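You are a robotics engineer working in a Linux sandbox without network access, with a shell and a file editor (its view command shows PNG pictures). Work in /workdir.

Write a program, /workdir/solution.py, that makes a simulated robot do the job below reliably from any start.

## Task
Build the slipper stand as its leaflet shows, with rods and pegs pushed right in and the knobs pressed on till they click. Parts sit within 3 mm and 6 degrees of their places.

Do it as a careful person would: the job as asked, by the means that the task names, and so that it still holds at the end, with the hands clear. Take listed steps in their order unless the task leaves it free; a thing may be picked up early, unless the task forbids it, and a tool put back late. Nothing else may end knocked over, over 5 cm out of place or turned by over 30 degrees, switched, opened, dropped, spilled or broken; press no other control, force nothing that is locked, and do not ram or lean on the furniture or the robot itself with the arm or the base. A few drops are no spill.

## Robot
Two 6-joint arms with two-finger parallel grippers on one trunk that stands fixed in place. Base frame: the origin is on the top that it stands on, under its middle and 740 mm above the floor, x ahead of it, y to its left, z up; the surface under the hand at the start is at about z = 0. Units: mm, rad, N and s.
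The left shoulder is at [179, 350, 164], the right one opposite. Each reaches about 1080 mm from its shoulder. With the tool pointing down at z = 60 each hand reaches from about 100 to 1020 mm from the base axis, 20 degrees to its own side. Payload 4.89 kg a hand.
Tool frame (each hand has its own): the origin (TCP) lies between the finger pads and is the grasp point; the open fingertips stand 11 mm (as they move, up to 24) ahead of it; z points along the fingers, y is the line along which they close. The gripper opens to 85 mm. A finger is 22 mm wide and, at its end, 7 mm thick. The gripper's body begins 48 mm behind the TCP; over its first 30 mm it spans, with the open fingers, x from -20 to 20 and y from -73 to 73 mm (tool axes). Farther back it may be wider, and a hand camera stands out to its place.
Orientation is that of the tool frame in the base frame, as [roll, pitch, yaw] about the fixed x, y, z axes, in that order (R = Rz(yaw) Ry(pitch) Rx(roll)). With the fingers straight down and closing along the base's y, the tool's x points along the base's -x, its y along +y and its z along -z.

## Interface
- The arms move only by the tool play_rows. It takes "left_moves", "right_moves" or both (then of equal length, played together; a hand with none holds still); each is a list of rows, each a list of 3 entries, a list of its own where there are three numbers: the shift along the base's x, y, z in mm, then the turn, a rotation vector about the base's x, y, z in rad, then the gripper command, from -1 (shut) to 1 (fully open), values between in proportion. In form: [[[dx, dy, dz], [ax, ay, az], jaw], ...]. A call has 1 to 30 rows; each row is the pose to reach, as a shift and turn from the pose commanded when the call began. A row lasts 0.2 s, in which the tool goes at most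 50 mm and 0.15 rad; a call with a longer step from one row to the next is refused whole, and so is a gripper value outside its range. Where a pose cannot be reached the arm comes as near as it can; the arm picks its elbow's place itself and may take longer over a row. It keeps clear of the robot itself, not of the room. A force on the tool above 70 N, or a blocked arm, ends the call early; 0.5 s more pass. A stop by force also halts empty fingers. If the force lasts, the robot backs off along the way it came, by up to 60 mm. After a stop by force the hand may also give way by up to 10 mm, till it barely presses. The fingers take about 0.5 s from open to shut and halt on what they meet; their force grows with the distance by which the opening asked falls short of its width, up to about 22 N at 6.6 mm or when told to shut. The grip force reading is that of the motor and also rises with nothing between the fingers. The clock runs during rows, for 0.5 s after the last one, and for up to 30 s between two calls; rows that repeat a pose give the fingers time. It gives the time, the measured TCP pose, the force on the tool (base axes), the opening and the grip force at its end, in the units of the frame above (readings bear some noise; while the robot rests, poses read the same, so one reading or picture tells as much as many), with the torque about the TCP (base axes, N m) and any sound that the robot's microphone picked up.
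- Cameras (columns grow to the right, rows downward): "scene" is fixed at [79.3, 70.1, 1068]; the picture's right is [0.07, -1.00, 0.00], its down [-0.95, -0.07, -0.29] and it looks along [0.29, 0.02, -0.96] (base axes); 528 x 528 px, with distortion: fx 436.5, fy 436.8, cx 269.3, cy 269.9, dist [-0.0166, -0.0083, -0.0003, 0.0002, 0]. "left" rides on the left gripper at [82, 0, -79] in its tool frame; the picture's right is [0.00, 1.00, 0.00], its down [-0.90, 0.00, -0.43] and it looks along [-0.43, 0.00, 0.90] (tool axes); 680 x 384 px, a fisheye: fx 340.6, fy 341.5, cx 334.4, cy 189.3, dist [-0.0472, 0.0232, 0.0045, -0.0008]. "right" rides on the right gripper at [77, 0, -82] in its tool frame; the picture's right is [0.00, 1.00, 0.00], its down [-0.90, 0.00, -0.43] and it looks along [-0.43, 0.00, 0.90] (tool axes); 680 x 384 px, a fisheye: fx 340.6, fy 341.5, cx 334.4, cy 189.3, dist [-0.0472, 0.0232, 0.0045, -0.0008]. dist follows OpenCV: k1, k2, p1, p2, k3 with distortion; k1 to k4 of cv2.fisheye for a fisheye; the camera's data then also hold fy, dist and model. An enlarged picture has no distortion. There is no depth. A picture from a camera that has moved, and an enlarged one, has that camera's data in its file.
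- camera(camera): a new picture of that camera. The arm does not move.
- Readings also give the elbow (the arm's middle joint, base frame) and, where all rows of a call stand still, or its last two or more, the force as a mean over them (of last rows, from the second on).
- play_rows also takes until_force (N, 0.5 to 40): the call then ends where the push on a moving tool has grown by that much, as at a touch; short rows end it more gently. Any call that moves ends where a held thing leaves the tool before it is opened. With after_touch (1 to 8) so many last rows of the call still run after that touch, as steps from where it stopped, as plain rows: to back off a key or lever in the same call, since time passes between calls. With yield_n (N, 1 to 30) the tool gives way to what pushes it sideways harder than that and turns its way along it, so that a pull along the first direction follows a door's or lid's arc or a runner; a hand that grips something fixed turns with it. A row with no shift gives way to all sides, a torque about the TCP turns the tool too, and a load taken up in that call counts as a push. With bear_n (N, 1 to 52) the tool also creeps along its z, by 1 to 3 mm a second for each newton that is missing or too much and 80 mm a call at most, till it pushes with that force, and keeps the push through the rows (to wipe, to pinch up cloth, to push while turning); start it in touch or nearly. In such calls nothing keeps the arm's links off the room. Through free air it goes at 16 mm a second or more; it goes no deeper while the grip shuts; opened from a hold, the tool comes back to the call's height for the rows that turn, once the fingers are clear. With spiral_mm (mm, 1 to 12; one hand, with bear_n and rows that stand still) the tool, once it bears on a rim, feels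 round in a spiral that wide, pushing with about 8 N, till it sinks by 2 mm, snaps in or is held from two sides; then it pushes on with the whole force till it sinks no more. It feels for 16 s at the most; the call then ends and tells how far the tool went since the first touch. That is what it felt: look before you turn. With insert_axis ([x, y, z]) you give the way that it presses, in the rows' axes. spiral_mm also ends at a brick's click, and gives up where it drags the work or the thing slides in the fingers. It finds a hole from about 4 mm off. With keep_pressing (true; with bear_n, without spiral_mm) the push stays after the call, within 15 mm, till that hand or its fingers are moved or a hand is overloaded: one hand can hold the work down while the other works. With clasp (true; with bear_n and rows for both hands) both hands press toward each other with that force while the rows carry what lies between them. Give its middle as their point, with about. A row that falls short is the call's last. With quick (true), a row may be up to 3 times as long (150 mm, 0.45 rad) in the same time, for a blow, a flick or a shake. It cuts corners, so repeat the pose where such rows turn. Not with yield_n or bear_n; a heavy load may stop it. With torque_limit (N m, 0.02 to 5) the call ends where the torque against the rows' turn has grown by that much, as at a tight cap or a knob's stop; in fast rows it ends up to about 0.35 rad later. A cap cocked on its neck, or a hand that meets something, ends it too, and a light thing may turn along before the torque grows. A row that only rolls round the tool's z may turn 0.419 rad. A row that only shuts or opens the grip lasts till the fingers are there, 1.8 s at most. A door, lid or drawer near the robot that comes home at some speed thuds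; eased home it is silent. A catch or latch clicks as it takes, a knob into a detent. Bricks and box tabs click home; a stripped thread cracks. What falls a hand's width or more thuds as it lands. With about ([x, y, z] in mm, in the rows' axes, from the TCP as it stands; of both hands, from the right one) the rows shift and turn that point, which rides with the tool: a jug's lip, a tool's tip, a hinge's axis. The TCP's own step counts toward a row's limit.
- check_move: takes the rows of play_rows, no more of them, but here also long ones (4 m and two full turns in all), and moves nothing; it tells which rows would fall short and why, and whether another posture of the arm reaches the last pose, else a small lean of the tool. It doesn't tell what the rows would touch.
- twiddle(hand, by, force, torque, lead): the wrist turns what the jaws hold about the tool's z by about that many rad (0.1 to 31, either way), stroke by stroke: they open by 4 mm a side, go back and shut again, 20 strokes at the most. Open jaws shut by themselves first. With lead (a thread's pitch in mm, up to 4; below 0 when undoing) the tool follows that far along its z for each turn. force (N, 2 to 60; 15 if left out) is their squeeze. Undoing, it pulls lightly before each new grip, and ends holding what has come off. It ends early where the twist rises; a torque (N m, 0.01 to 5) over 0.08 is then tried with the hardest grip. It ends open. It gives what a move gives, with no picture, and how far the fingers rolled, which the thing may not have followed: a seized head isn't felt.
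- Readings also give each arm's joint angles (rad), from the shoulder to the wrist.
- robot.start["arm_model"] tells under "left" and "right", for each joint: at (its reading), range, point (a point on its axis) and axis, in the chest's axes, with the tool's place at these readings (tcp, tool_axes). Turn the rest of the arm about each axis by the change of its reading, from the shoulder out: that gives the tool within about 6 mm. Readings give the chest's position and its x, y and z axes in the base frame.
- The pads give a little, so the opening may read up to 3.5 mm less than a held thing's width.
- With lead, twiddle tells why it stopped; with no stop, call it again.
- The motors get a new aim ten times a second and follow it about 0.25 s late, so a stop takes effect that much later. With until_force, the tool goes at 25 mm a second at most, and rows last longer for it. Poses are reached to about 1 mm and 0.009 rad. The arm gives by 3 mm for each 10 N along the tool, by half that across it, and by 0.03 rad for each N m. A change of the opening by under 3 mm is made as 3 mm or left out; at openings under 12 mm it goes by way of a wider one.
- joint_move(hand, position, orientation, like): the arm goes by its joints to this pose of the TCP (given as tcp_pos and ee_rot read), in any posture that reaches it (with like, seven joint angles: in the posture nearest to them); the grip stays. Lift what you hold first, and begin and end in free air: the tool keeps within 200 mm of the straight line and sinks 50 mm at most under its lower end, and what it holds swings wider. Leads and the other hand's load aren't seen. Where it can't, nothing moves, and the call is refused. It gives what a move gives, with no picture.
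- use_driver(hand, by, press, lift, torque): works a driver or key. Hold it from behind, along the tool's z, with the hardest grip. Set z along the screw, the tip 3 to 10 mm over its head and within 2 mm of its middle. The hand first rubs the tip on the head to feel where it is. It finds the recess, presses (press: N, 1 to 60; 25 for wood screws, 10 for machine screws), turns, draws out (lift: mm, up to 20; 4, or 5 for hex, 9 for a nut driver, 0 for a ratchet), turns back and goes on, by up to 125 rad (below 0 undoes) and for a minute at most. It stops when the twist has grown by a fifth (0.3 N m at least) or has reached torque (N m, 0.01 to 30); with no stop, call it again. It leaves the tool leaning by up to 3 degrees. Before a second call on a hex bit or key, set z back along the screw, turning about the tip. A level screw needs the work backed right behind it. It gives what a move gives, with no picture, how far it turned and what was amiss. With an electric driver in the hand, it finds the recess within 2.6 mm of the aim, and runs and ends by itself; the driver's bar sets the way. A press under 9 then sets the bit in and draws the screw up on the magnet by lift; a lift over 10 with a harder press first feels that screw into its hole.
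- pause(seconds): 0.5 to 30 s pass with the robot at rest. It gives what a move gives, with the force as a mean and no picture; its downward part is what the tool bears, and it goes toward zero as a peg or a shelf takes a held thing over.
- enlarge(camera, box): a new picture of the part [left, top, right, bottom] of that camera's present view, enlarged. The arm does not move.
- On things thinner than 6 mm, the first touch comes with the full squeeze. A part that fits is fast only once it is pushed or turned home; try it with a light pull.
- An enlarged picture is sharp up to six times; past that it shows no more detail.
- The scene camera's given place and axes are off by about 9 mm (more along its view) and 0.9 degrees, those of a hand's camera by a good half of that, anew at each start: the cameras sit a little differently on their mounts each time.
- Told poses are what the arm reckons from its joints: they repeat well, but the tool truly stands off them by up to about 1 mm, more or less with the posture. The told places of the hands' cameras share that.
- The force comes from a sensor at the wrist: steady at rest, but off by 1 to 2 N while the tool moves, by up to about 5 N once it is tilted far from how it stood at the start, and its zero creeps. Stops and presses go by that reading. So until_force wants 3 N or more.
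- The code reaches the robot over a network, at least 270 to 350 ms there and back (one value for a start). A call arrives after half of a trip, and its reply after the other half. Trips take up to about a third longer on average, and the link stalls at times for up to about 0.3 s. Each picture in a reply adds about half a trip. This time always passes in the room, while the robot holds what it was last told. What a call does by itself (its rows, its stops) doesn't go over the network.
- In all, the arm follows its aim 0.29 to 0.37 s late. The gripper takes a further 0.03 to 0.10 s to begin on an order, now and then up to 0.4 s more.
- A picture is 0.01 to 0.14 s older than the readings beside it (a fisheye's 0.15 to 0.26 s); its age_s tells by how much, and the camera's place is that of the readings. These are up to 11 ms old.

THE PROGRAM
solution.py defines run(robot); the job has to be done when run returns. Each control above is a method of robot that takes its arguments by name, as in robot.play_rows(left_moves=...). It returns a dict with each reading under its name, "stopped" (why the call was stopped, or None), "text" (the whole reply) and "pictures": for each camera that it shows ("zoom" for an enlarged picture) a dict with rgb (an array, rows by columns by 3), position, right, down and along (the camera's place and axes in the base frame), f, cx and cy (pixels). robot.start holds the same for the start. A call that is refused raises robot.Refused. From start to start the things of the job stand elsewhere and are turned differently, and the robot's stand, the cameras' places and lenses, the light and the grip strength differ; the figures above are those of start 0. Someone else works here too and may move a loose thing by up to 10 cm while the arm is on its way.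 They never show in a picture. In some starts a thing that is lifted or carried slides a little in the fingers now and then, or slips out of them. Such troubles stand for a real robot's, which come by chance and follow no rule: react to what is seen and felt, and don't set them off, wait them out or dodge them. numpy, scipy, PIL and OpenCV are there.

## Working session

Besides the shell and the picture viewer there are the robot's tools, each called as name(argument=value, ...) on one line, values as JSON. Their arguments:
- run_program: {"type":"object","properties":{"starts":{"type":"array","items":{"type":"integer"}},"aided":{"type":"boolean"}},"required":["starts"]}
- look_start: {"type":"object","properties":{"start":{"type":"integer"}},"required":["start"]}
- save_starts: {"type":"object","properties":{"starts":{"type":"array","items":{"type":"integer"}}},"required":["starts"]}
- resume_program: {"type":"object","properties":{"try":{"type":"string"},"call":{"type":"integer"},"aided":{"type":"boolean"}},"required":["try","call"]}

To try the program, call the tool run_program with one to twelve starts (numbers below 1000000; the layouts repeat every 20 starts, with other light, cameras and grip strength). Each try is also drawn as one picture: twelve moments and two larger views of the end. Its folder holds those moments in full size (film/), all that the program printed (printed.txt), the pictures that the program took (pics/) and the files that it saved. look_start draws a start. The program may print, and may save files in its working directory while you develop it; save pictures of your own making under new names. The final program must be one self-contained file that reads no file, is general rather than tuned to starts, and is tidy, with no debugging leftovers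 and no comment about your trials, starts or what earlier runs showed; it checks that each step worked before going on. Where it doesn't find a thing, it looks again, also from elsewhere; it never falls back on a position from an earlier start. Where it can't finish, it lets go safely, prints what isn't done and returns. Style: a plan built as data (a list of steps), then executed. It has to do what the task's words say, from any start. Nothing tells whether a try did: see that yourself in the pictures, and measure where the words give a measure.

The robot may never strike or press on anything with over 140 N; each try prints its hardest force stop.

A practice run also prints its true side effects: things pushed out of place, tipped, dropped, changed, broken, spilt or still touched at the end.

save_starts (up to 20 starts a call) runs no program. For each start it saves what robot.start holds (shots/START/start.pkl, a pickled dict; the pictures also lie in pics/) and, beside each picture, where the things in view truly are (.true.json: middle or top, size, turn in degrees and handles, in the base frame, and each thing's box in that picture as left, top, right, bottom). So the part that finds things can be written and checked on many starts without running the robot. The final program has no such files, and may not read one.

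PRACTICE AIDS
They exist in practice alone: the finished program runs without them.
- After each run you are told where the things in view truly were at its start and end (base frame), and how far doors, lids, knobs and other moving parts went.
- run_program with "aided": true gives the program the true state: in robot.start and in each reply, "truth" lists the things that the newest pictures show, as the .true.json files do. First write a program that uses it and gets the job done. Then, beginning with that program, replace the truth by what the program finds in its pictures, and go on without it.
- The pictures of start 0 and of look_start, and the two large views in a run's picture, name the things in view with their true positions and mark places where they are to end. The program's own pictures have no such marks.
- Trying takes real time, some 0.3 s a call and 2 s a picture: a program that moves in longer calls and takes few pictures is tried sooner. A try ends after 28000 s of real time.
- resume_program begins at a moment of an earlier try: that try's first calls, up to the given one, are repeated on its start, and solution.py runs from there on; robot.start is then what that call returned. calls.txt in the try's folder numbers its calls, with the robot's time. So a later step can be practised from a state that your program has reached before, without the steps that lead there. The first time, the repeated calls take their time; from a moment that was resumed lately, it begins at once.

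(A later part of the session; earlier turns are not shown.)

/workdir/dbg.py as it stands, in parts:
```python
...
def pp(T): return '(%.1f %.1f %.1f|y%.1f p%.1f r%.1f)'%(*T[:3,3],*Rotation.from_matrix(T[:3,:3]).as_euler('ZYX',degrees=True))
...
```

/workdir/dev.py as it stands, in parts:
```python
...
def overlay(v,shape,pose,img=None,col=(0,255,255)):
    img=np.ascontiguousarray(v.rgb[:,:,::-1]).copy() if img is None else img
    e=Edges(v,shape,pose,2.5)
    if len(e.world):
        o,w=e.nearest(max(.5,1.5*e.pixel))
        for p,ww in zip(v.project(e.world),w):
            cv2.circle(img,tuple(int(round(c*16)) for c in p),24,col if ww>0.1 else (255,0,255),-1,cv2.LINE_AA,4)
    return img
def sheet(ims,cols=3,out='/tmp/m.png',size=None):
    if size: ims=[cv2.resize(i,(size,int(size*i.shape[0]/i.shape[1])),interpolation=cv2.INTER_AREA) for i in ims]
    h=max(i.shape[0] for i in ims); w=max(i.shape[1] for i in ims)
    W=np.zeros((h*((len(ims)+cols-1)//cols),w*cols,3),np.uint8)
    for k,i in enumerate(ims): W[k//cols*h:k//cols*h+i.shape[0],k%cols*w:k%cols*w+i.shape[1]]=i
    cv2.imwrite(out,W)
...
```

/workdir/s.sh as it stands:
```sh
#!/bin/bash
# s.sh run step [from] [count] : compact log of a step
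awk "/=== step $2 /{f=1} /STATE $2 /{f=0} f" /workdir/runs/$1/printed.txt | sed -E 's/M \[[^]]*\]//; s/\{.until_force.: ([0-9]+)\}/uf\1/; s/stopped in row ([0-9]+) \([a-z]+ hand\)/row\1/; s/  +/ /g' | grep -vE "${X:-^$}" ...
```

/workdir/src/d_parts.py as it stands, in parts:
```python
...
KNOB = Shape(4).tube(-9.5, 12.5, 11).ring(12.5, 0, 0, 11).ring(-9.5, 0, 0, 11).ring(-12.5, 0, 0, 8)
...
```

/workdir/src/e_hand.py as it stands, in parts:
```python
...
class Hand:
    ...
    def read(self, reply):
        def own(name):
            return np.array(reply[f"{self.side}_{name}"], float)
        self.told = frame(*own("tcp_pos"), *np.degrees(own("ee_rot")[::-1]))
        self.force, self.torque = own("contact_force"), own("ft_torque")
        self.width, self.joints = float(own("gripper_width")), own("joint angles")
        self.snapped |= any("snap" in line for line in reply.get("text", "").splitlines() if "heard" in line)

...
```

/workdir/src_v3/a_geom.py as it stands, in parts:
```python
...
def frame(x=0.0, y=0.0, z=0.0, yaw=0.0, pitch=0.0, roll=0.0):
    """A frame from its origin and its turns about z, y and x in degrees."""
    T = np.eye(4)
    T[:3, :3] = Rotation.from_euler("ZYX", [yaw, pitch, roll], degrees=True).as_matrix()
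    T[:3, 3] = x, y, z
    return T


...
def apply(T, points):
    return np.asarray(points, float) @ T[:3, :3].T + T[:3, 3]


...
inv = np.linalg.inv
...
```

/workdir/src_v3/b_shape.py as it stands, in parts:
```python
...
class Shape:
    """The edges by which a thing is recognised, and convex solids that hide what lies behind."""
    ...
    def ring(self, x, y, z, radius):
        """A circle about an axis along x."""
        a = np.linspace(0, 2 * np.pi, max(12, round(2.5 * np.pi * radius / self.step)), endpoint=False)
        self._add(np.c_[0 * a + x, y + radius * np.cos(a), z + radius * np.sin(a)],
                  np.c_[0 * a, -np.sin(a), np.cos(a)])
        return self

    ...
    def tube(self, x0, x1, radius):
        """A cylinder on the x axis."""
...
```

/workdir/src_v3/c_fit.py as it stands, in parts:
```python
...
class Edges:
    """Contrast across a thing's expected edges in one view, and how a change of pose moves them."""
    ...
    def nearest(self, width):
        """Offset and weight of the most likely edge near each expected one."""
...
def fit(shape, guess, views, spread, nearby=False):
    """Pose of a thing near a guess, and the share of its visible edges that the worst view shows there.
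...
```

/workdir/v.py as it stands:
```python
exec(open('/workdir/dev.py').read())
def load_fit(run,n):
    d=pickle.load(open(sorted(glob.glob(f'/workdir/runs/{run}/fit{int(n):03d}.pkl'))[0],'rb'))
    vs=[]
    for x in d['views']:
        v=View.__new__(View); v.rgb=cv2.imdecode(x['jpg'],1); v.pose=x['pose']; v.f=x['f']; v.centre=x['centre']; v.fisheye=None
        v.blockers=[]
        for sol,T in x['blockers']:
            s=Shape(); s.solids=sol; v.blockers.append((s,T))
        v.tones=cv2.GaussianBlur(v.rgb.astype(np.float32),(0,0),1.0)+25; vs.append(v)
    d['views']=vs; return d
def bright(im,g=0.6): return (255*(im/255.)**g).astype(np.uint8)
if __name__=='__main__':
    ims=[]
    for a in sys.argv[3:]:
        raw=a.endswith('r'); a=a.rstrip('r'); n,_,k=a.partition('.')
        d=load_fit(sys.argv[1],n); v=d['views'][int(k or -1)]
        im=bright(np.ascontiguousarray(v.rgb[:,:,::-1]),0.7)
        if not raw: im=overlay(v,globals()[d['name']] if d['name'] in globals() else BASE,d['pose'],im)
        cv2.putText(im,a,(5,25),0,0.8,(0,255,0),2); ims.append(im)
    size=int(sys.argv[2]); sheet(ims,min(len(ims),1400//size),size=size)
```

```bash
cd /workdir && X='fit' W=140 ./s.sh 032_start5 6 1 95 | sed -n '14,95p'
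```

```text
width 24.8 force [ 0.6 -0.6 -1.1] [ 0.04 0.05 -0.03] load (-0.7 -0.0 14.2|y-90.0 p0.0 r-172.0)
 #284 l n2 [274.0, 402.5, 154.5] F [-0.5, 0.2, -0.5] w 24.8 
 #285 l n5 [367.4, 325.0, 66.0] F [0.6, -0.1, -0.4] w 24.8 
 #286 l n10 uf4 [367.3, 325.1, 29.3] F [0.1, -0.8, 1.8] w 24.8 row10: TOUCH
 #287 l n3 [367.3, 325.1, 29.2] F [0.0, -0.9, 0.7] w 39.9 
 #288 l n1 [367.1, 324.9, 68.8] F [0.8, -0.4, -0.6] w 39.9 
 #290 l n5 [366.4, 324.9, 247.4] F [0.0, -0.3, 0.1] w 39.9 
 #292 l n6 [427.7, 297.5, 237.8] F [-0.3, -0.1, -0.6] w 39.9 
 #294 l n13 [367.5, 365.7, 89.3] F [0.0, -1.2, -0.3] w 39.9 
bore 36.085308 36.51246
grip (-3.0 0.0 13.5|y180.0 p0.0 r180.0) 320
 #297 l n6 [364.9, 328.7, 73.4] F [0.2, -0.1, 0.1] w 39.9 
 #299 l n1 [365.4, 328.3, 58.2] F [0.5, -0.2, 0.0] w 39.9 
 #300 l n6 uf5 [365.6, 328.4, 28.4] F [0.1, -0.2, -0.7] w 39.9 
 #302 l n3 [365.4, 328.5, 29.5] F [-1.2, 0.0, 3.5] w 21.2 
width 21.2 force [-1.2 0. 3.5]
 #303 l n4 [365.4, 328.4, 67.8] F [0.4, -0.4, -0.2] w 21.2 
width 21.2 force [ 0.6 -0.5 -0.2] [ 0.06 0.08 -0.01] load (-3.3 0.0 14.8|y180.0 p0.0 r180.0)
 #305 l n10 [401.7, 214.1, 131.3] F [0.4, -0.8, -0.1] w 21.6 
 #307 r n12 [383.3, -62.8, 157.7] F [1.1, -0.6, 0.5] w 0.0 
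 #308 r n5 uf5 [383.7, -62.9, 132.2] F [0.2, -0.9, 0.2] w 0.0 
 #309 r n5 uf4 [384.8, -49.1, 132.1] F [0.1, -0.9, 1.0] w 0.0 
prop (116.1 54.1 132.1|y0.1 p0.2 r179.9)
load (-3.3 0.6 15.7|y-179.9 p0.6 r-180.0) 0.78
 #311 l n2 [399.3, 193.0, 132.1] F [0.3, -0.8, 0.4] w 21.6 
load (-3.2 0.7 15.7|y-179.9 p0.6 r-180.0) 0.8
 #313 l n1 uf5 [399.9, 190.6, 131.0] F [0.1, -0.3, 0.0] w 21.6 
 #314 l n1 uf5 [399.4, 186.0, 132.0] F [0.3, -0.6, -0.3] w 21.6 
lined (-117.4 54.3 116.3|y-0.0 p0.2 r0.1) [-104.86 54.31 116.25]
 #315 l n3 uf5 [399.5, 181.2, 132.2] F [0.0, 1.5, -0.8] w 21.6 row3: TOUCH
part (-112.6 54.8 116.5|y0.1 p0.2 r0.1) 13.1
aside [-0.7 0.05 -0.8 ]
 #317 l n3 uf15 [400.6, 195.8, 132.2] F [0.1, -0.1, 0.0] w 21.6 
load (-3.2 0.7 15.6|y-180.0 p0.5 r-180.0) 0.8
 #320 l n2 [399.6, 193.4, 131.8] F [0.5, -0.2, 0.2] w 21.6 
load (-3.2 0.7 15.6|y-180.0 p0.6 r180.0) 0.8
 #322 l n1 uf5 [400.1, 190.5, 132.5] F [0.1, -0.4, 0.0] w 21.6 
 #323 l n1 uf5 [399.4, 185.9, 133.7] F [-0.3, 0.1, 0.1] w 21.6 
lined (-117.2 54.4 118.1|y0.1 p-0.2 r0.3) [-104.74 54.4 118.15]
 #324 l n3 uf5 [399.0, 180.6, 133.5] F [-0.6, 0.5, -0.5] w 21.6 row3: TOUCH
part (-111.9 54.3 117.9|y0.1 p-0.1 r0.1) 12.4
aside [-0.32 0.02 -0.5 ]
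 #326 l n3 uf15 [399.8, 196.0, 133.6] F [-0.2, -0.6, -0.3] w 21.6 
load (-3.1 0.7 15.5|y-180.0 p0.6 r180.0) 0.78
 #329 l n2 [399.6, 192.8, 131.5] F [0.3, -0.5, 0.0] w 21.6 
load (-3.1 0.7 15.5|y180.0 p0.7 r180.0) 0.8
 #331 l n1 uf5 [400.5, 190.1, 130.5] F [-0.5, -0.4, 0.1] w 21.6 
 #332 l n1 uf5 [398.9, 186.1, 129.5] F [-0.2, -0.4, -0.3] w 21.6 
lined (-117.5 53.8 114.0|y0.1 p-0.1 r-0.1) [-105. 53.78 114.03]
 #333 l n3 uf5 [398.6, 179.7, 129.6] F [-0.3, -0.3, -0.6] w 21.6 row3: TOUCH
part (-111.1 53.9 114.1|y0.1 p-0.1 r-0.1) 11.6
aside [-0.87 0.06 -0.3 ]
 #335 l n3 uf15 [399.8, 195.5, 129.7] F [0.1, -0.5, -0.7] w 21.6 
back knob: the knob does not go in
TROUBLE the knob does not go in
 #339 l n4 uf15 [400.8, 213.5, 129.3] F [0.0, -0.8, 0.7] w 21.6 
 #340 r n3 [385.2, -51.3, 132.2] F [-0.1, -0.7, 0.1] w 8.0 
 #341 r n17 uf15 [384.6, -51.5, 229.8] F [-0.2, -0.8, 0.1] w 8.0 
=== step 6 back knob
 #342 l n7 [400.9, 214.3, 131.6] F [0.6, -0.8, 1.0] w 21.6 
 #344 r n2 [384.0, -65.9, 156.9] F [0.4, -0.8, 0.6] w 0.0 
 #345 r n5 uf5 [384.2, -65.6, 132.6] F [0.0, -0.8, 0.5] w 0.0 
 #346 r n5 uf4 [384.6, -51.8, 132.3] F [0.4, -0.3, 0.3] w 0.0 
prop (118.8 54.1 132.3|y0.1 p0.2 r179.9)
load (-3.1 0.8 15.4|y180.0 p0.8 r180.0) 0.78
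 #348 l n2 [398.9, 192.9, 131.7] F [0.7, -0.7, 0.7] w 21.6 
load (-3.0 0.8 15.4|y179.9 p0.8 r180.0) 0.8
 #350 l n1 uf5 [400.7, 190.1, 131.6] F [0.4, -0.9, 0.4] w 21.6 
 #351 l n1 uf5 [399.1, 185.6, 131.3] F [0.2, -0.2, -0.5] w 21.6 
lined (-117.1 54.1 115.9|y0.2 p-0.0 r0.2) [-104.62 54.17 115.92]
 #352 l n3 uf5 [398.7, 178.3, 131.5] F [0.1, -0.7, -0.2] w 21.6 row3: TOUCH
part (-109.8 54.2 116.1|y0.2 p-0.0 r0.2) 10.3
aside [-0.7 0.05 -1.4 ]
 #354 l n1 [398.5, 177.7, 130.8] F [0.0, 0.0, -0.2] w 21.6 
 #355 l n1 uf5 [397.7, 177.5, 130.9] F [0.0, -0.5, -0.4] w 21.6 row1: TOUCH
part (-108.9 53.3 115.5|y0.2 p-0.0 r0.2) 9.4
aside [-0.64 0.05 -1.3 ]
 #357 l n4 uf15 [399.0, 195.7, 130.2] F [0.1, -1.6, -0.2] w 21.6 
load (-3.0 0.8 15.3|y179.9 p0.7 r180.0) 0.8
 #360 l n2 [399.5, 193.1, 131.8] F [0.2, -0.6, -0.2] w 21.6 
load (-3.0 0.8 15.3|y179.9 p0.8 r180.0) 0.8
 #362 l n1 uf5 [400.5, 189.9, 132.5] F [-0.2, -0.5, -0.1] w 21.6 
```

```bash
cd /workdir && X='zzz' W=140 ./s.sh 032_start5 6 1 95 | grep -E "fit|bore|grip|found" | head -24; grep -h "^bore" runs/032_*/printed.txt runs/029_*/printed.txt | tr '\n' ';'
```

```text
found knob [(0.74, '(266.0 473.5 22.3|y88.0 p0.0 r0.0)'), (0.69, '(261.5 403.0 22.3|y88.0 p0.0 r0.0)'), (0.33, '(510.5 269.5 22.3|y152.0 p0.
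 fit141 KNOB (263.1 403.8 20.8|y-93.4 p-0.0 r0.0) 0.70
grip (0.0 2.0 14.2|y-90.0 p-8.0 r180.0) 206
 fit142 KNOB (263.7 404.4 20.9|y-93.2 p0.0 r0.0) 0.83
 fit143 KNOB (263.8 404.7 21.0|y-93.2 p0.0 r0.0) 0.80
 fit144 KNOB (366.5 326.6 14.6|y-93.6 p-0.0 r0.0) 0.77
 fit145 KNOB (366.3 325.5 14.8|y-93.8 p-0.0 r0.0) 0.92
bore 36.085308 36.51246
grip (-3.0 0.0 13.5|y180.0 p0.0 r180.0) 320
 fit146 KNOB (366.9 326.1 14.7|y-93.7 p-0.1 r0.0) 0.94
 fit147 KNOB (366.7 326.1 14.9|y-93.7 p-0.1 r0.0) 0.92
 fit148 KNOB~ (402.2 211.5 116.3|y-93.9 p-0.6 r0.1) 0.39
 fit149 KNOB (402.7 211.4 115.7|y-94.0 p-0.6 r0.1) 0.78
 fit150 KNOB~ (400.7 190.6 116.4|y-94.0 p0.3 r0.2) 0.80
 fit151 KNOB (400.7 190.6 116.4|y-94.0 p0.3 r0.2) 0.80
 fit152 KNOB~ (401.8 193.0 116.3|y-93.9 p0.4 r0.2) 0.80
 fit153 KNOB (401.8 193.0 116.3|y-93.9 p0.3 r0.2) 0.80
 fit154 KNOB~ (400.5 190.4 116.3|y-93.9 p-0.0 r0.3) 0.80
 fit155 KNOB (400.5 190.4 116.3|y-93.9 p-0.1 r0.3) 0.80
 fit156 KNOB~ (401.0 193.4 117.9|y-93.9 p0.1 r0.4) 0.78
 fit157 KNOB (401.0 193.4 117.9|y-93.9 p-0.1 r0.4) 0.78
 fit158 KNOB~ (400.7 190.1 115.8|y-93.8 p0.1 r0.0) 0.80
 fit159 KNOB (400.7 190.1 115.9|y-93.8 p-0.1 r0.0) 0.80
bore 32.83755 32.798172;bore 33.260662 32.70404;bore 32.81781 32.54143;bore 33.381496 33.108852;bore 36.085308 36.51246;bore 33.332893 33.15513;bore 32.87599 32.62079;bore 36.30414 36.19256;bore 35.83466 35.880623;bore 33.882195 34.08856;bore 36.363144 36.030937;
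```

```bash
cd /workdir && python v.py 032_start5 350 141.1r 145r 147r 151r; python - <<'E'
import cv2,numpy as np
im=cv2.imread('/tmp/m.png'); cv2.imwrite('/tmp/m.png',(255*(im/255.)**0.6).astype(np.uint8))
E
grep -hE "^grip|^width.*load" runs/032_start1/printed.txt runs/032_start16/printed.txt | grep -E "y-?90|grip \(-3|load \(-[23]" | cut -c1-120
```

```text
grip (0.0 2.0 14.2|y-90.0 p-8.0 r180.0) 234
width 24.8 force [ 1.  -0.7 -1.3] [ 0.11  0.14 -0.02] load (-0.4 -0.0 14.4|y-90.0 p0.0 r-172.0)
grip (-3.0 0.0 13.5|y180.0 p0.0 r180.0) 360
width 21.2 force [ 0.7 -0.1 -0.9] [0.02 0.08 0.  ] load (-2.9 0.0 14.8|y180.0 p0.0 r180.0)
grip (0.0 2.0 14.2|y-90.0 p-8.0 r180.0) 219
width 24.8 force [ 1.  -1.  -0.8] [ 0.15  0.14 -0.02] load (-0.5 -0.0 14.5|y-90.0 p0.0 r-172.0)
grip (-3.0 0.0 13.5|y180.0 p0.0 r180.0) 360
width 21.2 force [ 0.4  0.1 -0.2] [ 0.    0.05 -0.01] load (-2.9 0.0 14.9|y180.0 p0.0 r180.0)
grip (0.0 3.5 13.9|y-90.0 p-14.0 r-180.0) 179
width 25.2 force [ 0.8  0.5 -0.6] [-0.1   0.11 -0.01] load (0.0 -0.0 14.0|y-90.0 p0.0 r-166.0)
grip (-3.0 0.0 13.5|y180.0 p0.0 r180.0) 295
width 21.5 force [ 0.9  0.5 -0.5] [-0.08  0.1  -0.01] load (-3.0 0.0 13.9|y180.0 p0.0 r180.0)
grip (0.0 3.5 13.9|y-90.0 p-14.0 r-180.0) 197
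width 24.8 force [ 0.5  0.8 -0.6] [-0.11  0.07  0.02] load (-0.1 -0.0 15.1|y-90.0 p0.0 r-166.0)
grip (-3.0 0.0 13.5|y180.0 p0.0 r180.0) 294
width 21.2 force [ 0.6  0.9 -0.8] [-0.15  0.09 -0.01] load (-3.2 0.0 14.3|y180.0 p0.0 r180.0)
```

View /tmp/m.png

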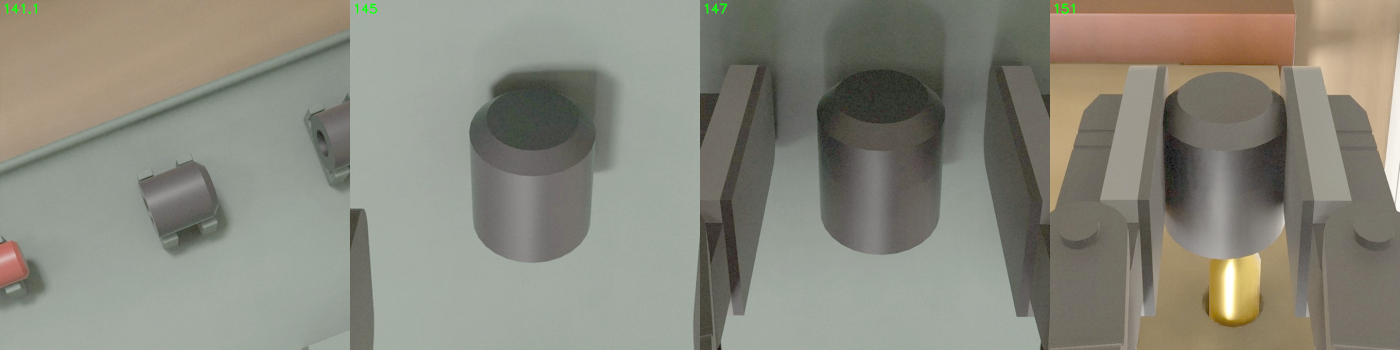

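```bash
cd /workdir && cat > t11.py <<'E'
import re,sys
sys.argv=['x']; exec(open('v.py').read().split("if __name__")[0])
STUB=Shape(2).tube(-99.5,-89,5)
ims=[]
for run in ['032_start5','032_start1','032_start16','029_start1','029_start5','029_start8']:
    step=None; last=None; seen=set()
    for l in open('runs/'+run+'/printed.txt'):
        m=re.match(r'=== step (\d+)',l)
        if m: step=int(m.group(1))
        m=re.match(r'\s+fit(\d+)',l)
        if m: last=int(m.group(1))
        if l.startswith('lined') and step in(6,7) and step not in seen:
            seen.add(step)
            d=load_fit(run,last); v=d['views'][0]
            stand=pickle.load(open(f'runs/{run}/state_{step-1}.pkl','rb'))[0]['stand']
            rod=stand@frame(2,54*(1 if step==6 else -1),115.3)
            v.blockers=v.blockers[:1]+[(KNOB,d['pose'])]
            p,s=fit(STUB,rod,[v],(0.3,2,0.1,0.03,0.03,0.03))
            e=Edges(v,STUB,p,2.5)
            print(run,step,'rod y off',(inv(rod)@p)[:3,3],'share',round(s,2),len(e.world),'knob',apply(inv(rod),d['pose'][:3,3]))
            ims.append(overlay(v,STUB,p,bright(np.ascontiguousarray(v.rgb[:,:,::-1]),0.6)))
sheet(ims[:4],4,size=340)
E
python t11.py
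```

```text
032_start5 6 rod y off [-0.  0.  0.] share 0.0 5 knob [-126.07   -0.85    1.09]
032_start1 6 rod y off [0. 0. 0.] share 0.0 5 knob [-127.8    -0.46    0.54]
032_start1 7 rod y off [-0.  0.  0.] share 0.0 5 knob [-127.92   -0.43    0.59]
032_start16 6 rod y off [0. 0. 0.] share 0.0 5 knob [-125.66    0.89    1.39]
032_start16 7 rod y off [0. 0. 0.] share 0.0 5 knob [-125.62    1.2     0.78]
029_start1 6 rod y off [-0.  0.  0.] share 0.0 5 knob [-127.85   -0.7     0.8 ]
029_start1 7 rod y off [0. 0. 0.] share 0.0 5 knob [-128.09   -0.57    0.4 ]
029_start5 6 rod y off [0. 0. 0.] share 0.0 5 knob [-125.65   -0.94    0.22]
029_start5 7 rod y off [ 0. -0.  0.] share 0.0 5 knob [-125.98   -0.44    0.77]
029_start8 6 rod y off [ 0.    0.53 -0.  ] share 1.0 10 knob [-125.73   -0.45    0.4 ]
029_start8 7 rod y off [0. 0. 0.] share 0.0 5 knob [-125.28    0.48   -0.12]
```

View /tmp/m.png

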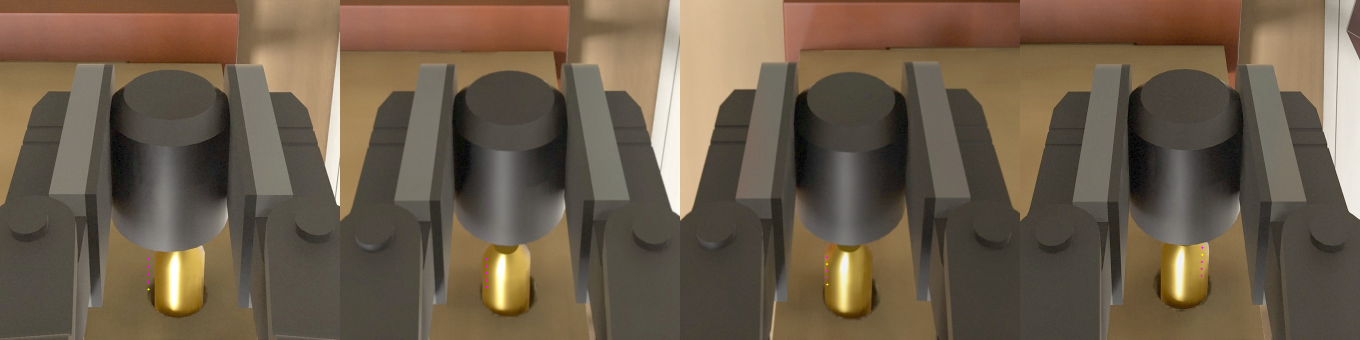

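```bash
cd /workdir && sed -i 's/STUB=Shape(2).tube(-99.5,-89,5)/STUB=Shape(1).tube(-99.5,-93,5)/; s/v.blockers=v.blockers\[:1\]+\[(KNOB,d\[.pose.\])\]/v.blockers=[]/' t11.py && python t11.py
```

```text
032_start5 6 rod y off [0.  1.3 0. ] share 1.0 12 knob [-126.07   -0.85    1.09]
032_start1 6 rod y off [-0.   -0.85 -0.  ] share 1.0 12 knob [-127.8    -0.46    0.54]
032_start1 7 rod y off [-0.   -0.54 -0.  ] share 1.0 12 knob [-127.92   -0.43    0.59]
032_start16 6 rod y off [ 0.    1.41 -0.  ] share 1.0 12 knob [-125.66    0.89    1.39]
032_start16 7 rod y off [-0.    1.74  0.  ] share 1.0 12 knob [-125.62    1.2     0.78]
029_start1 6 rod y off [-0.    0.42  0.  ] share 1.0 12 knob [-127.85   -0.7     0.8 ]
029_start1 7 rod y off [ 0.   -0.33 -0.  ] share 1.0 12 knob [-128.09   -0.57    0.4 ]
029_start5 6 rod y off [-0.    1.63 -0.  ] share 1.0 12 knob [-125.65   -0.94    0.22]
029_start5 7 rod y off [-0.  -0.1 -0. ] share 1.0 12 knob [-125.98   -0.44    0.77]
029_start8 6 rod y off [-0.    0.51  0.  ] share 1.0 12 knob [-125.73   -0.45    0.4 ]
029_start8 7 rod y off [0.   1.89 0.  ] share 1.0 12 knob [-125.28    0.48   -0.12]
```

View /tmp/m.png

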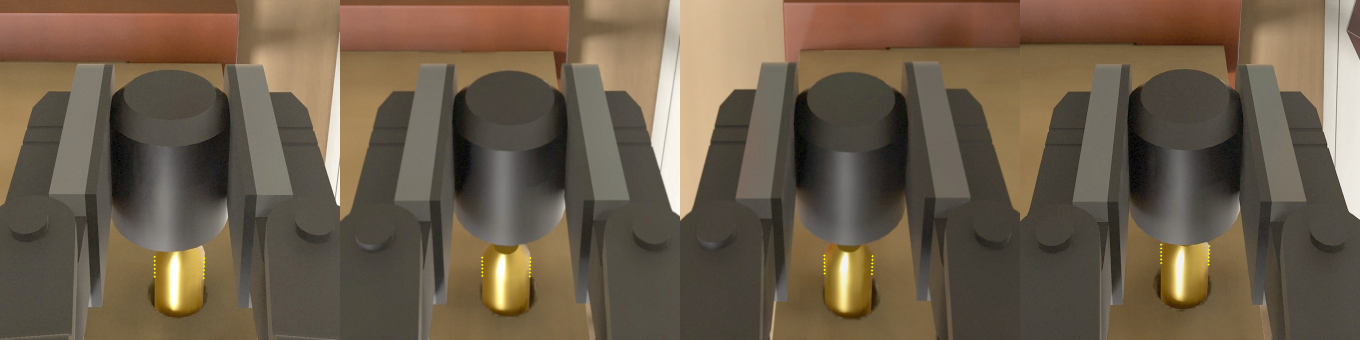

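```bash
cd /workdir && for r in 032_start1 032_start16 029_start1 029_start5 029_start8; do for st in 6 7; do echo "-- $r $st"; X='fit' W=120 ./s.sh $r $st 1 200 | grep -E "^(lined|part|aside|sq|prop|load)" | uniq | awk '/^load/{l=$0;next} /^lined/{print l} {print}' | sed -E 's/\|y[^)]*//' | tr '\n' ' ' | cut -c1-420; echo; done; done
```

```text
-- 032_start1 6
prop (115.0 53.1 132.6) load (-3.2 1.1 12.5) 0.8 lined (-117.3 53.9 115.8) [-104.82 53.89 115.85] part (-103.7 54.5 116.2) 4.2 sq 1.0 0.2 -106.0 False sq -0.3 -0.1 -104.8 False sq -0.3 0.1 -103.3 False sq -0.3 3.3 -103.1 False sq -0.3 5.3 -102.4 False sq -0.7 8.4 -101.9 False sq -0.9 10.1 -101.9 False sq -0.9 14.8 -101.3 False sq -0.9 16.6 -101.2 False sq -0.9 18.6 -100.8 True 

-- 032_start1 7
prop (114.6 -54.4 132.7) load (-3.1 0.9 11.9) 0.62 lined (-117.3 -54.0 116.2) [-104.8 -53.99 116.14] part (-110.2 -54.8 116.3) 10.7 aside [0.52 0.03 0. ] load (-3.2 1.1 12.0) 0.62 lined (-116.9 -54.1 117.7) [-104.41 -54.07 117.65] part (-103.7 -54.0 117.6) 4.2 sq 1.4 0.1 -105.7 False sq -0.3 0.0 -104.8 False sq -0.3 0.1 -103.7 False sq -0.3 3.7 -103.2 False sq -0.5 6.1 -102.2 False sq -1.3 10.8 -102.1 False sq -1.2 1

-- 032_start16 6
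prop (116.7 52.9 132.7) load (-3.0 -0.1 13.2) 0.89 lined (-117.8 54.0 115.3) [-105.31 54. 115.44] part (-104.0 53.6 115.1) 4.5 sq -0.7 0.2 -106.0 False sq 0.1 1.5 -104.8 False sq 0.0 4.3 -104.0 False sq -0.6 7.1 -103.4 False sq -0.9 11.7 -103.3 False sq -0.8 14.9 -102.9 False sq -0.9 14.6 -102.7 True 

-- 032_start16 7
prop (115.7 -55.2 132.7) load (-2.9 -0.0 14.6) 0.8 lined (-118.8 -54.6 115.9) [-106.25 -54.57 115.91] part (-102.7 -54.3 115.8) 3.2 sq 0.3 1.4 -105.2 False sq 0.3 2.6 -104.3 False sq -0.4 5.2 -104.0 False sq -0.6 8.8 -103.0 False sq -1.0 12.5 -102.8 False sq -0.9 15.7 -102.7 False sq -0.9 17.3 -102.1 True 

-- 029_start1 6
prop (115.6 53.5 132.4) load (-3.0 1.2 12.4) 0.78 lined (-118.3 54.1 115.2) [-105.77 54.06 115.29] part (-109.2 54.4 115.9) 9.7 aside [-0.39 -0.01 0.2 ] load (-3.3 1.3 12.6) 0.82 lined (-118.5 53.8 116.9) [-105.95 53.86 116.97] part (-103.1 53.6 116.7) 3.6 sq 0.4 0.0 -105.4 False sq -0.1 -0.2 -104.3 False sq -0.1 0.4 -103.2 False sq -0.1 2.1 -102.5 False sq -0.6 5.9 -101.7 False sq -1.3 10.3 -101.6 False sq -1.1 14.2

-- 029_start1 7
prop (115.5 -54.7 133.1) load (-3.6 1.2 11.9) 0.79 lined (-117.5 -53.9 116.9) [-104.95 -53.89 116.95] part (-103.4 -53.9 116.8) 3.9 sq 0.5 0.1 -106.0 False sq 0.4 0.2 -104.8 False sq -0.6 2.6 -103.8 False sq -0.2 3.4 -103.6 False sq -0.3 6.7 -102.3 False sq -1.2 11.5 -102.3 False sq -1.0 13.9 -101.8 False sq -1.3 16.8 -101.7 True 

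-- 029_start5 6
prop (116.3 52.8 133.0) load (-2.8 0.6 13.9) 0.78 lined (-117.1 54.0 115.3) [-104.63 53.98 115.23] part (-103.8 54.1 115.7) 4.3 sq -0.3 -0.1 -105.4 False sq -0.4 2.4 -105.0 False sq -0.3 5.1 -104.2 False sq -0.9 7.6 -104.1 False sq -0.9 12.4 -103.9 False sq -0.8 15.3 -103.7 False sq -0.8 17.9 -102.7 True 

-- 029_start5 7
prop (116.0 -55.0 132.8) load (-3.0 0.7 15.1) 0.8 lined (-118.0 -54.2 116.0) [-105.54 -54.21 116.03] part (-112.9 -53.4 115.6) 13.4 aside [-0.29 0.03 -0.3 ] load (-3.0 0.8 15.0) 0.8 lined (-117.1 -53.9 117.9) [-104.59 -53.91 117.85] part (-113.1 -53.1 117.5) 13.6 aside [-0.23 0.02 0. ] load (-2.9 0.8 14.9) 0.78 lined (-117.7 -54.1 114.8) [-105.23 -54.17 114.81] part (-103.8 -54.0 114.4) 4.3 sq -0.0 0.2 -106.0 False s

-- 029_start8 6
prop (116.9 53.4 132.9) load (-2.5 -0.3 14.0) 0.76 lined (-117.5 53.9 116.6) [-105.05 53.86 116.53] part (-104.0 53.7 116.0) 4.5 sq -0.9 3.7 -105.2 False sq 0.4 3.7 -104.9 False sq -0.1 6.3 -103.7 False sq -1.3 9.7 -104.2 False sq -0.5 12.4 -103.3 False sq -1.4 15.4 -103.2 True 

-- 029_start8 7
prop (116.3 -55.2 133.4) load (-2.7 -0.3 14.1) 0.74 lined (-117.6 -54.4 115.6) [-105.1 -54.35 115.53] part (-103.2 -54.2 116.0) 3.7 sq -0.3 0.9 -105.1 False sq -0.1 3.3 -104.5 False sq -0.4 6.8 -104.0 False sq -0.6 7.6 -103.6 False sq -0.9 11.8 -103.5 False sq -0.8 15.4 -103.3 False sq -0.7 16.7 -102.4 True 
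```

```bash
cd /workdir && for r in 032_start1 032_start16 029_start1 029_start5 029_start8 032_start5; do echo -n "$r cal: "; grep "^cal left" runs/$r/printed.txt | tail -1 | cut -c10-60 | tr '\n' ' '; for st in 6 7 11 10; do echo -n " |$st:"; X='zzz' W=120 ./s.sh $r $st 1 60 | grep -E "fit.*(KNOB|PEG) " | awk '{split($5,a,"|"); if (a[1]<40) printf " %s", a[1]}' | cut -c1-36; done | tr -d '\n'; echo; done; X=fit ./s.sh 032_start1 6 22 14
```

```text
032_start1 cal: [-1.9  -4.46 -4.35] [-0.51  0.6   0.01 -0.05 -0.02]  |6: 21.3 21.4 21.5 14.4 14.6 14.5 14.7 |7: 21.1 19.0 18.1 20.9 25.5 21.1 21.2  |11: 22.3 22.3 22.3 |10: 23.0 23.0 22.9
032_start16 cal: [-2.65 -5.62 -6.69] [-0.03 -0.07  0.06 -0.11  0.07]  |6: 21.6 21.7 21.7 15.6 15.6 15.7 15.8 |7: 20.9 20.9 21.0 15.3 15.4 15.4 15.6 |11: 22.2 22.2 22.2 |10: 22.6 22.5 22.6
029_start1 cal: [-1.8  -3.79 -4.67] [-0.4   0.6  -0.08 -0.02  0.01]  |6: 20.8 19.6 19.7 19.7 14.9 15.1 15.0  |7: 20.5 18.8 18.8 18.9 14.5 14.7 14.6  |11: 22.3 22.3 22.4 |10: 23.1 23.0 22.9
029_start5 cal: [ 0.02  1.65 -7.62] [ 0.36 -0.46 -0.15 -0.11  0.2 ]  |6: 21.3 21.3 21.4 15.6 15.6 15.6 15.6 |7: 22.3 22.3 22.3 14.7 14.9 14.8 15.0 |11: 21.3 21.4 21.6 19.2 13.4 12.1 14.3  |10: 22.9 22.7 22.3 23.0 23.5 22.9 22.8
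029_start8 cal: [-0.48  4.46  1.22] [ 0.4  -0.39 -0.42 -0.08  0.12]  |6: 21.3 21.3 21.4 15.9 15.9 15.9 16.0 |7: 21.7 21.8 21.9 15.6 15.7 15.6 15.7 |11: 21.9 21.9 22.0 |10: 22.2 22.3 22.4
032_start5 cal: [-0.07  1.21 -7.59] [ 0.29 -0.41 -0.19 -0.12  0.18]  |6: 20.8 20.9 21.0 14.6 14.8 14.7 14.9 |7: |11: |10:
 #299 l n12 [390.5, 318.6, 89.1] F [0.7, -0.2, 0.0] w 40.0 
bore 32.83755 32.798172
grip (-3.0 0.0 13.5|y180.0 p0.0 r180.0) 360
 #302 l n6 [392.4, 281.5, 73.2] F [0.6, -0.5, -0.3] w 40.0 
 #304 l n1 [392.7, 280.6, 58.1] F [0.7, -1.1, 0.0] w 40.0 
 #305 l n6 uf5 [392.5, 280.6, 28.5] F [0.7, -0.3, 0.2] w 40.0 
 #307 l n3 [392.8, 280.6, 29.3] F [-0.9, 0.1, 3.1] w 21.2 
width 21.2 force [-0.9 0.1 3.1]
 #308 l n4 [392.2, 280.6, 67.8] F [0.5, -0.2, -0.8] w 21.2 
width 21.2 force [ 0.7 -0.1 -0.9] [0.02 0.08 0. ] load (-2.9 0.0 14.8|y180.0 p0.0 r180.0)
 #310 l n10 [441.6, 179.1, 131.2] F [0.3, -0.3, -0.4] w 21.2 
 #312 r n13 [459.1, -99.6, 157.9] F [-0.5, 0.0, 1.0] w 0.0 
 #313 r n5 uf5 [458.6, -100.0, 133.3] F [0.1, 0.0, 1.1] w 0.0 
 #314 r n5 uf4 [457.7, -86.0, 132.6] F [-0.1, -0.4, 1.2] w 0.0 
```

```bash
cd /workdir && X='zzz' W=120 ./s.sh 032_start1 6 1 60 | grep -E "fit.*KNOB" | sed -n '6,10p'; python - <<'E'
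import sys,re
sys.argv=['x']; exec(open('v.py').read().split("if __name__")[0])
ims=[]
def nums(run):
    out=[];step=0
    for l in open('runs/'+run+'/printed.txt'):
        if l.startswith('=== step'): step=int(l.split()[2])
        m=re.match(r'\s+fit(\d+) KNOB',l)
        if m and step==6: out.append(int(m.group(1)))
        if l.startswith('width 21') and 'load' in l and step==6: a=out[-1]
        if l.startswith('load') and step==6: return a,out[-1]
for run in('032_start1','032_start5'):
    for n in nums(run):
        d=load_fit(run,n); v=d['views'][0]
        im=overlay(v,KNOB,d['pose'],bright(np.ascontiguousarray(v.rgb[:,:,::-1]),0.45))
        ims.append(im[100:560,170:510])
sheet(ims,4)
E
```

```text
 fit174 KNOB (391.9 275.5 14.5|y-86.6 p-0.0 r0.0) 0.89
 fit175 KNOB (391.4 275.1 14.7|y-86.6 p-0.0 r-0.0) 0.90
 fit176 KNOB~ (439.9 175.4 116.1|y-86.5 p0.2 r-0.1) 0.17
 fit177 KNOB (440.9 175.4 118.3|y-86.7 p0.1 r-0.1) 0.72
 fit178 KNOB~ (442.3 154.3 115.8|y-86.3 p-0.0 r-0.0) 0.80
```

View /tmp/m.png

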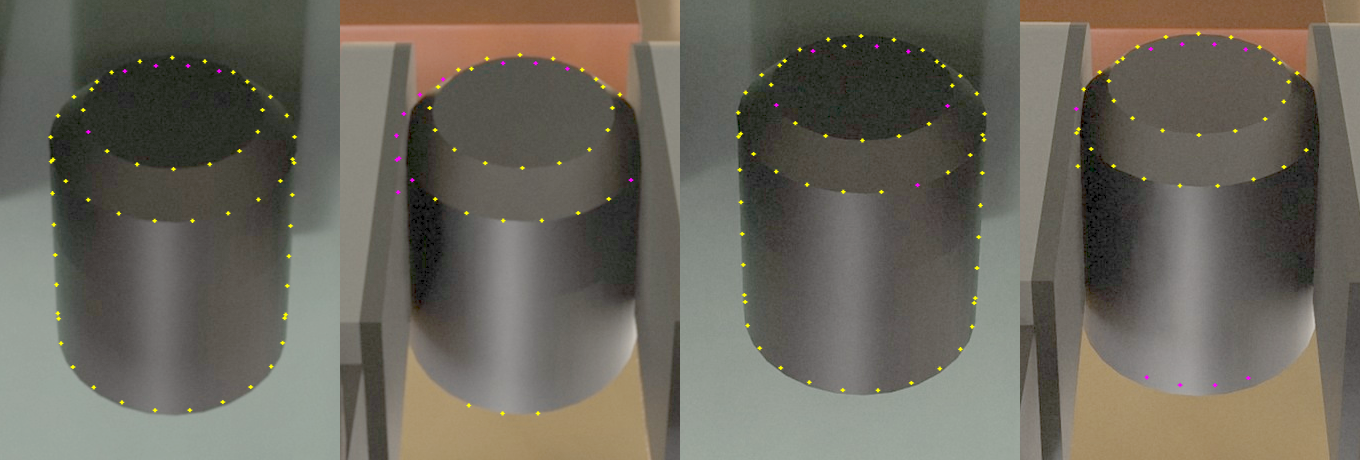

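```bash
cd /workdir && cat > t12.py <<'E'
import sys,re
sys.argv=['x']; exec(open('v.py').read().split("if __name__")[0])
def nums(run,S):
    out=[];step=0;res={}
    for l in open('runs/'+run+'/printed.txt'):
        if l.startswith('=== step'): step=int(l.split()[2])
        m=re.match(r'\s+fit(\d+) KNOB',l)
        if m and step==S: out.append(int(m.group(1)))
        if l.startswith('bore') and step==S: res['bore']=out[-1]
        if l.startswith('width 21') and 'load' in l and step==S: res['pre']=out[-1]; res['back']=out[-2]
        if l.startswith('load') and step==S: res['in']=out[-1]; return res
def knob(rf,xc,R=11,L=12.5):
    s=Shape(3).tube(xc,L,R).ring(L,0,0,R).ring(xc,0,0,R).ring(-12.5,0,0,rf)
    h=Shape().tube(-12.5,xc,rf+0.6); s.solids+=h.solids; s.corners=np.vstack([s.corners,h.corners]); return s
D=[(run,S,{k:load_fit(run,n) for k,n in nums(run,S).items()}) for run,S in (('032_start1',6),('032_start1',7),('032_start5',6),('032_start16',6),('032_start16',7),('029_start8',6),('029_start5',7))]
if __name__=='__main__':
  for rf in (8,8.4,8.8):
    for xc in (-8.5,-9,-9.5,-10):
        K=knob(rf,xc); r=[];zs=[]
        for run,S,d in D[::2]:
            for k in('pre','bore'):
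                v=d[k]['views'][0]; p,s=fit(K,d[k]['pose'],[v],(3,1,3,.3,.3,1),nearby=True)
                o,w=Edges(v,K,p,2).nearest(.5); r.append(np.sqrt((w*o*o).sum()/w.sum())); zs.append(p[2,3])
        print(rf,xc,np.mean(r).round(3),np.array(zs))
E
python t12.py
```

```text
8 -8.5 0.078 [16.02 16.04 16.1  15.88 16.4  16.14 16.44 16.27]
8 -9 0.084 [16.09 15.95 16.11 15.93 16.38 16.26 16.57 16.38]
8 -9.5 0.053 [16.01 16.03 15.9  15.8  16.24 15.83 16.29 16.15]
8 -10 0.089 [15.87 15.63 15.9  15.56 16.36 15.67 16.27 16.05]
8.4 -8.5 0.109 [15.46 15.6  15.56 15.61 15.83 16.29 16.   15.96]
8.4 -9 0.109 [15.7  15.67 15.82 15.99 16.43 16.32 16.33 16.4 ]
8.4 -9.5 0.09 [15.63 15.51 15.53 15.49 15.79 15.82 15.97 15.77]
8.4 -10 0.093 [15.41 15.31 15.51 15.17 15.77 15.35 15.92 15.63]
8.8 -8.5 0.107 [15.27 15.22 15.56 15.79 16.51 16.35 15.94 15.9 ]
8.8 -9 0.109 [16.06 15.95 16.07 16.1  16.75 16.48 16.45 16.53]
8.8 -9.5 0.082 [15.65 15.39 15.63 15.5  15.98 15.72 16.01 15.82]
8.8 -10 0.096 [15.27 15.   15.25 15.04 15.61 15.25 15.58 15.31]
```

```bash
cd /workdir && cat > t13.py <<'E'
__name__='x'; exec(open('t12.py').read())
K=knob(8,-9.5)
for run,S,d in D:
    out=[]
    h=pickle.load(open(f'runs/{run}/state_5.pkl','rb'))[1]['left']; M=h['mount']@h['mount_error']
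    for k,sp in (('pre',(3,1,3,.3,.3,1)),('in',(3,.5,3,.3,3,.5)),('in',(1,.5,3,.3,1,.5))):
        v=d[k]['views'][0]; p,s=fit(K,d[k]['pose'],[v],sp)
        L=M@inv(v.pose)@p
        out.append('%s %.2f'%(pp(L)[:-9],s))
    print(run[4:],S,*out,'| old',(M@inv(d['in']['views'][0].pose)@d['in']['pose'])[:3,3])
E
python t13.py
```

```text
start1 6 (-3.78 0.36 12.53 | y-179.96 p0.29  0.96 (-3.80 1.12 13.15 | y-179.79 p0.46  0.87 (-3.56 1.10 12.88 | y-179.80 p0.34  0.87 | old [-3.04  0.84 12.4 ]
start1 7 (-4.87 1.17 12.87 | y-179.86 p0.19  0.92 (-4.70 1.08 13.33 | y-179.78 p0.43 0.89 (-4.09 1.07 12.77 | y-179.77 p-0.06 0.84 | old [-3.    0.67 11.88]
start5 6 (-1.98 0.86 12.44 | y-179.81 p0.27 0.97 (-2.08 0.73 13.66 | y-179.93 p1.99  0.93 (-3.07 0.74 15.36 | y-179.95 p0.77  0.87 | old [-3.27  0.62 15.68]
start16 6 (-2.72 -0.35 13.38 | y179.73 p0.38  0.96 (-2.72 -0.11 12.90 | y179.99 p0.43  1.00 (-2.83 -0.10 13.04 | y179.99 p0.39  1.00 | old [-2.97 -0.13 13.26]
start16 7 (-2.18 -0.84 12.87 | y-179.82 p0.37 0.96 (-2.27 -0.06 13.70 | y-179.97 p0.42  1.00 (-2.42 -0.05 13.90 | y-179.98 p0.26 1.00 | old [-3.06 -0.05 14.86]
start8 6 (-1.54 0.27 12.84 | y179.98 p0.21 1.00 (-1.63 -0.31 12.55 | y179.95 p0.31  0.88 (-2.17 -0.29 13.48 | y179.95 p-0.38  0.91 | old [-2.74 -0.29 14.45]
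start5 7 (-1.96 0.85 12.36 | y179.83 p0.35 0.99 (-1.76 0.73 12.94 | y-179.80 p0.40 0.91 (-2.80 0.72 14.67 | y-179.83 p-0.73 0.84 | old [-3.08  0.62 15.15]
```

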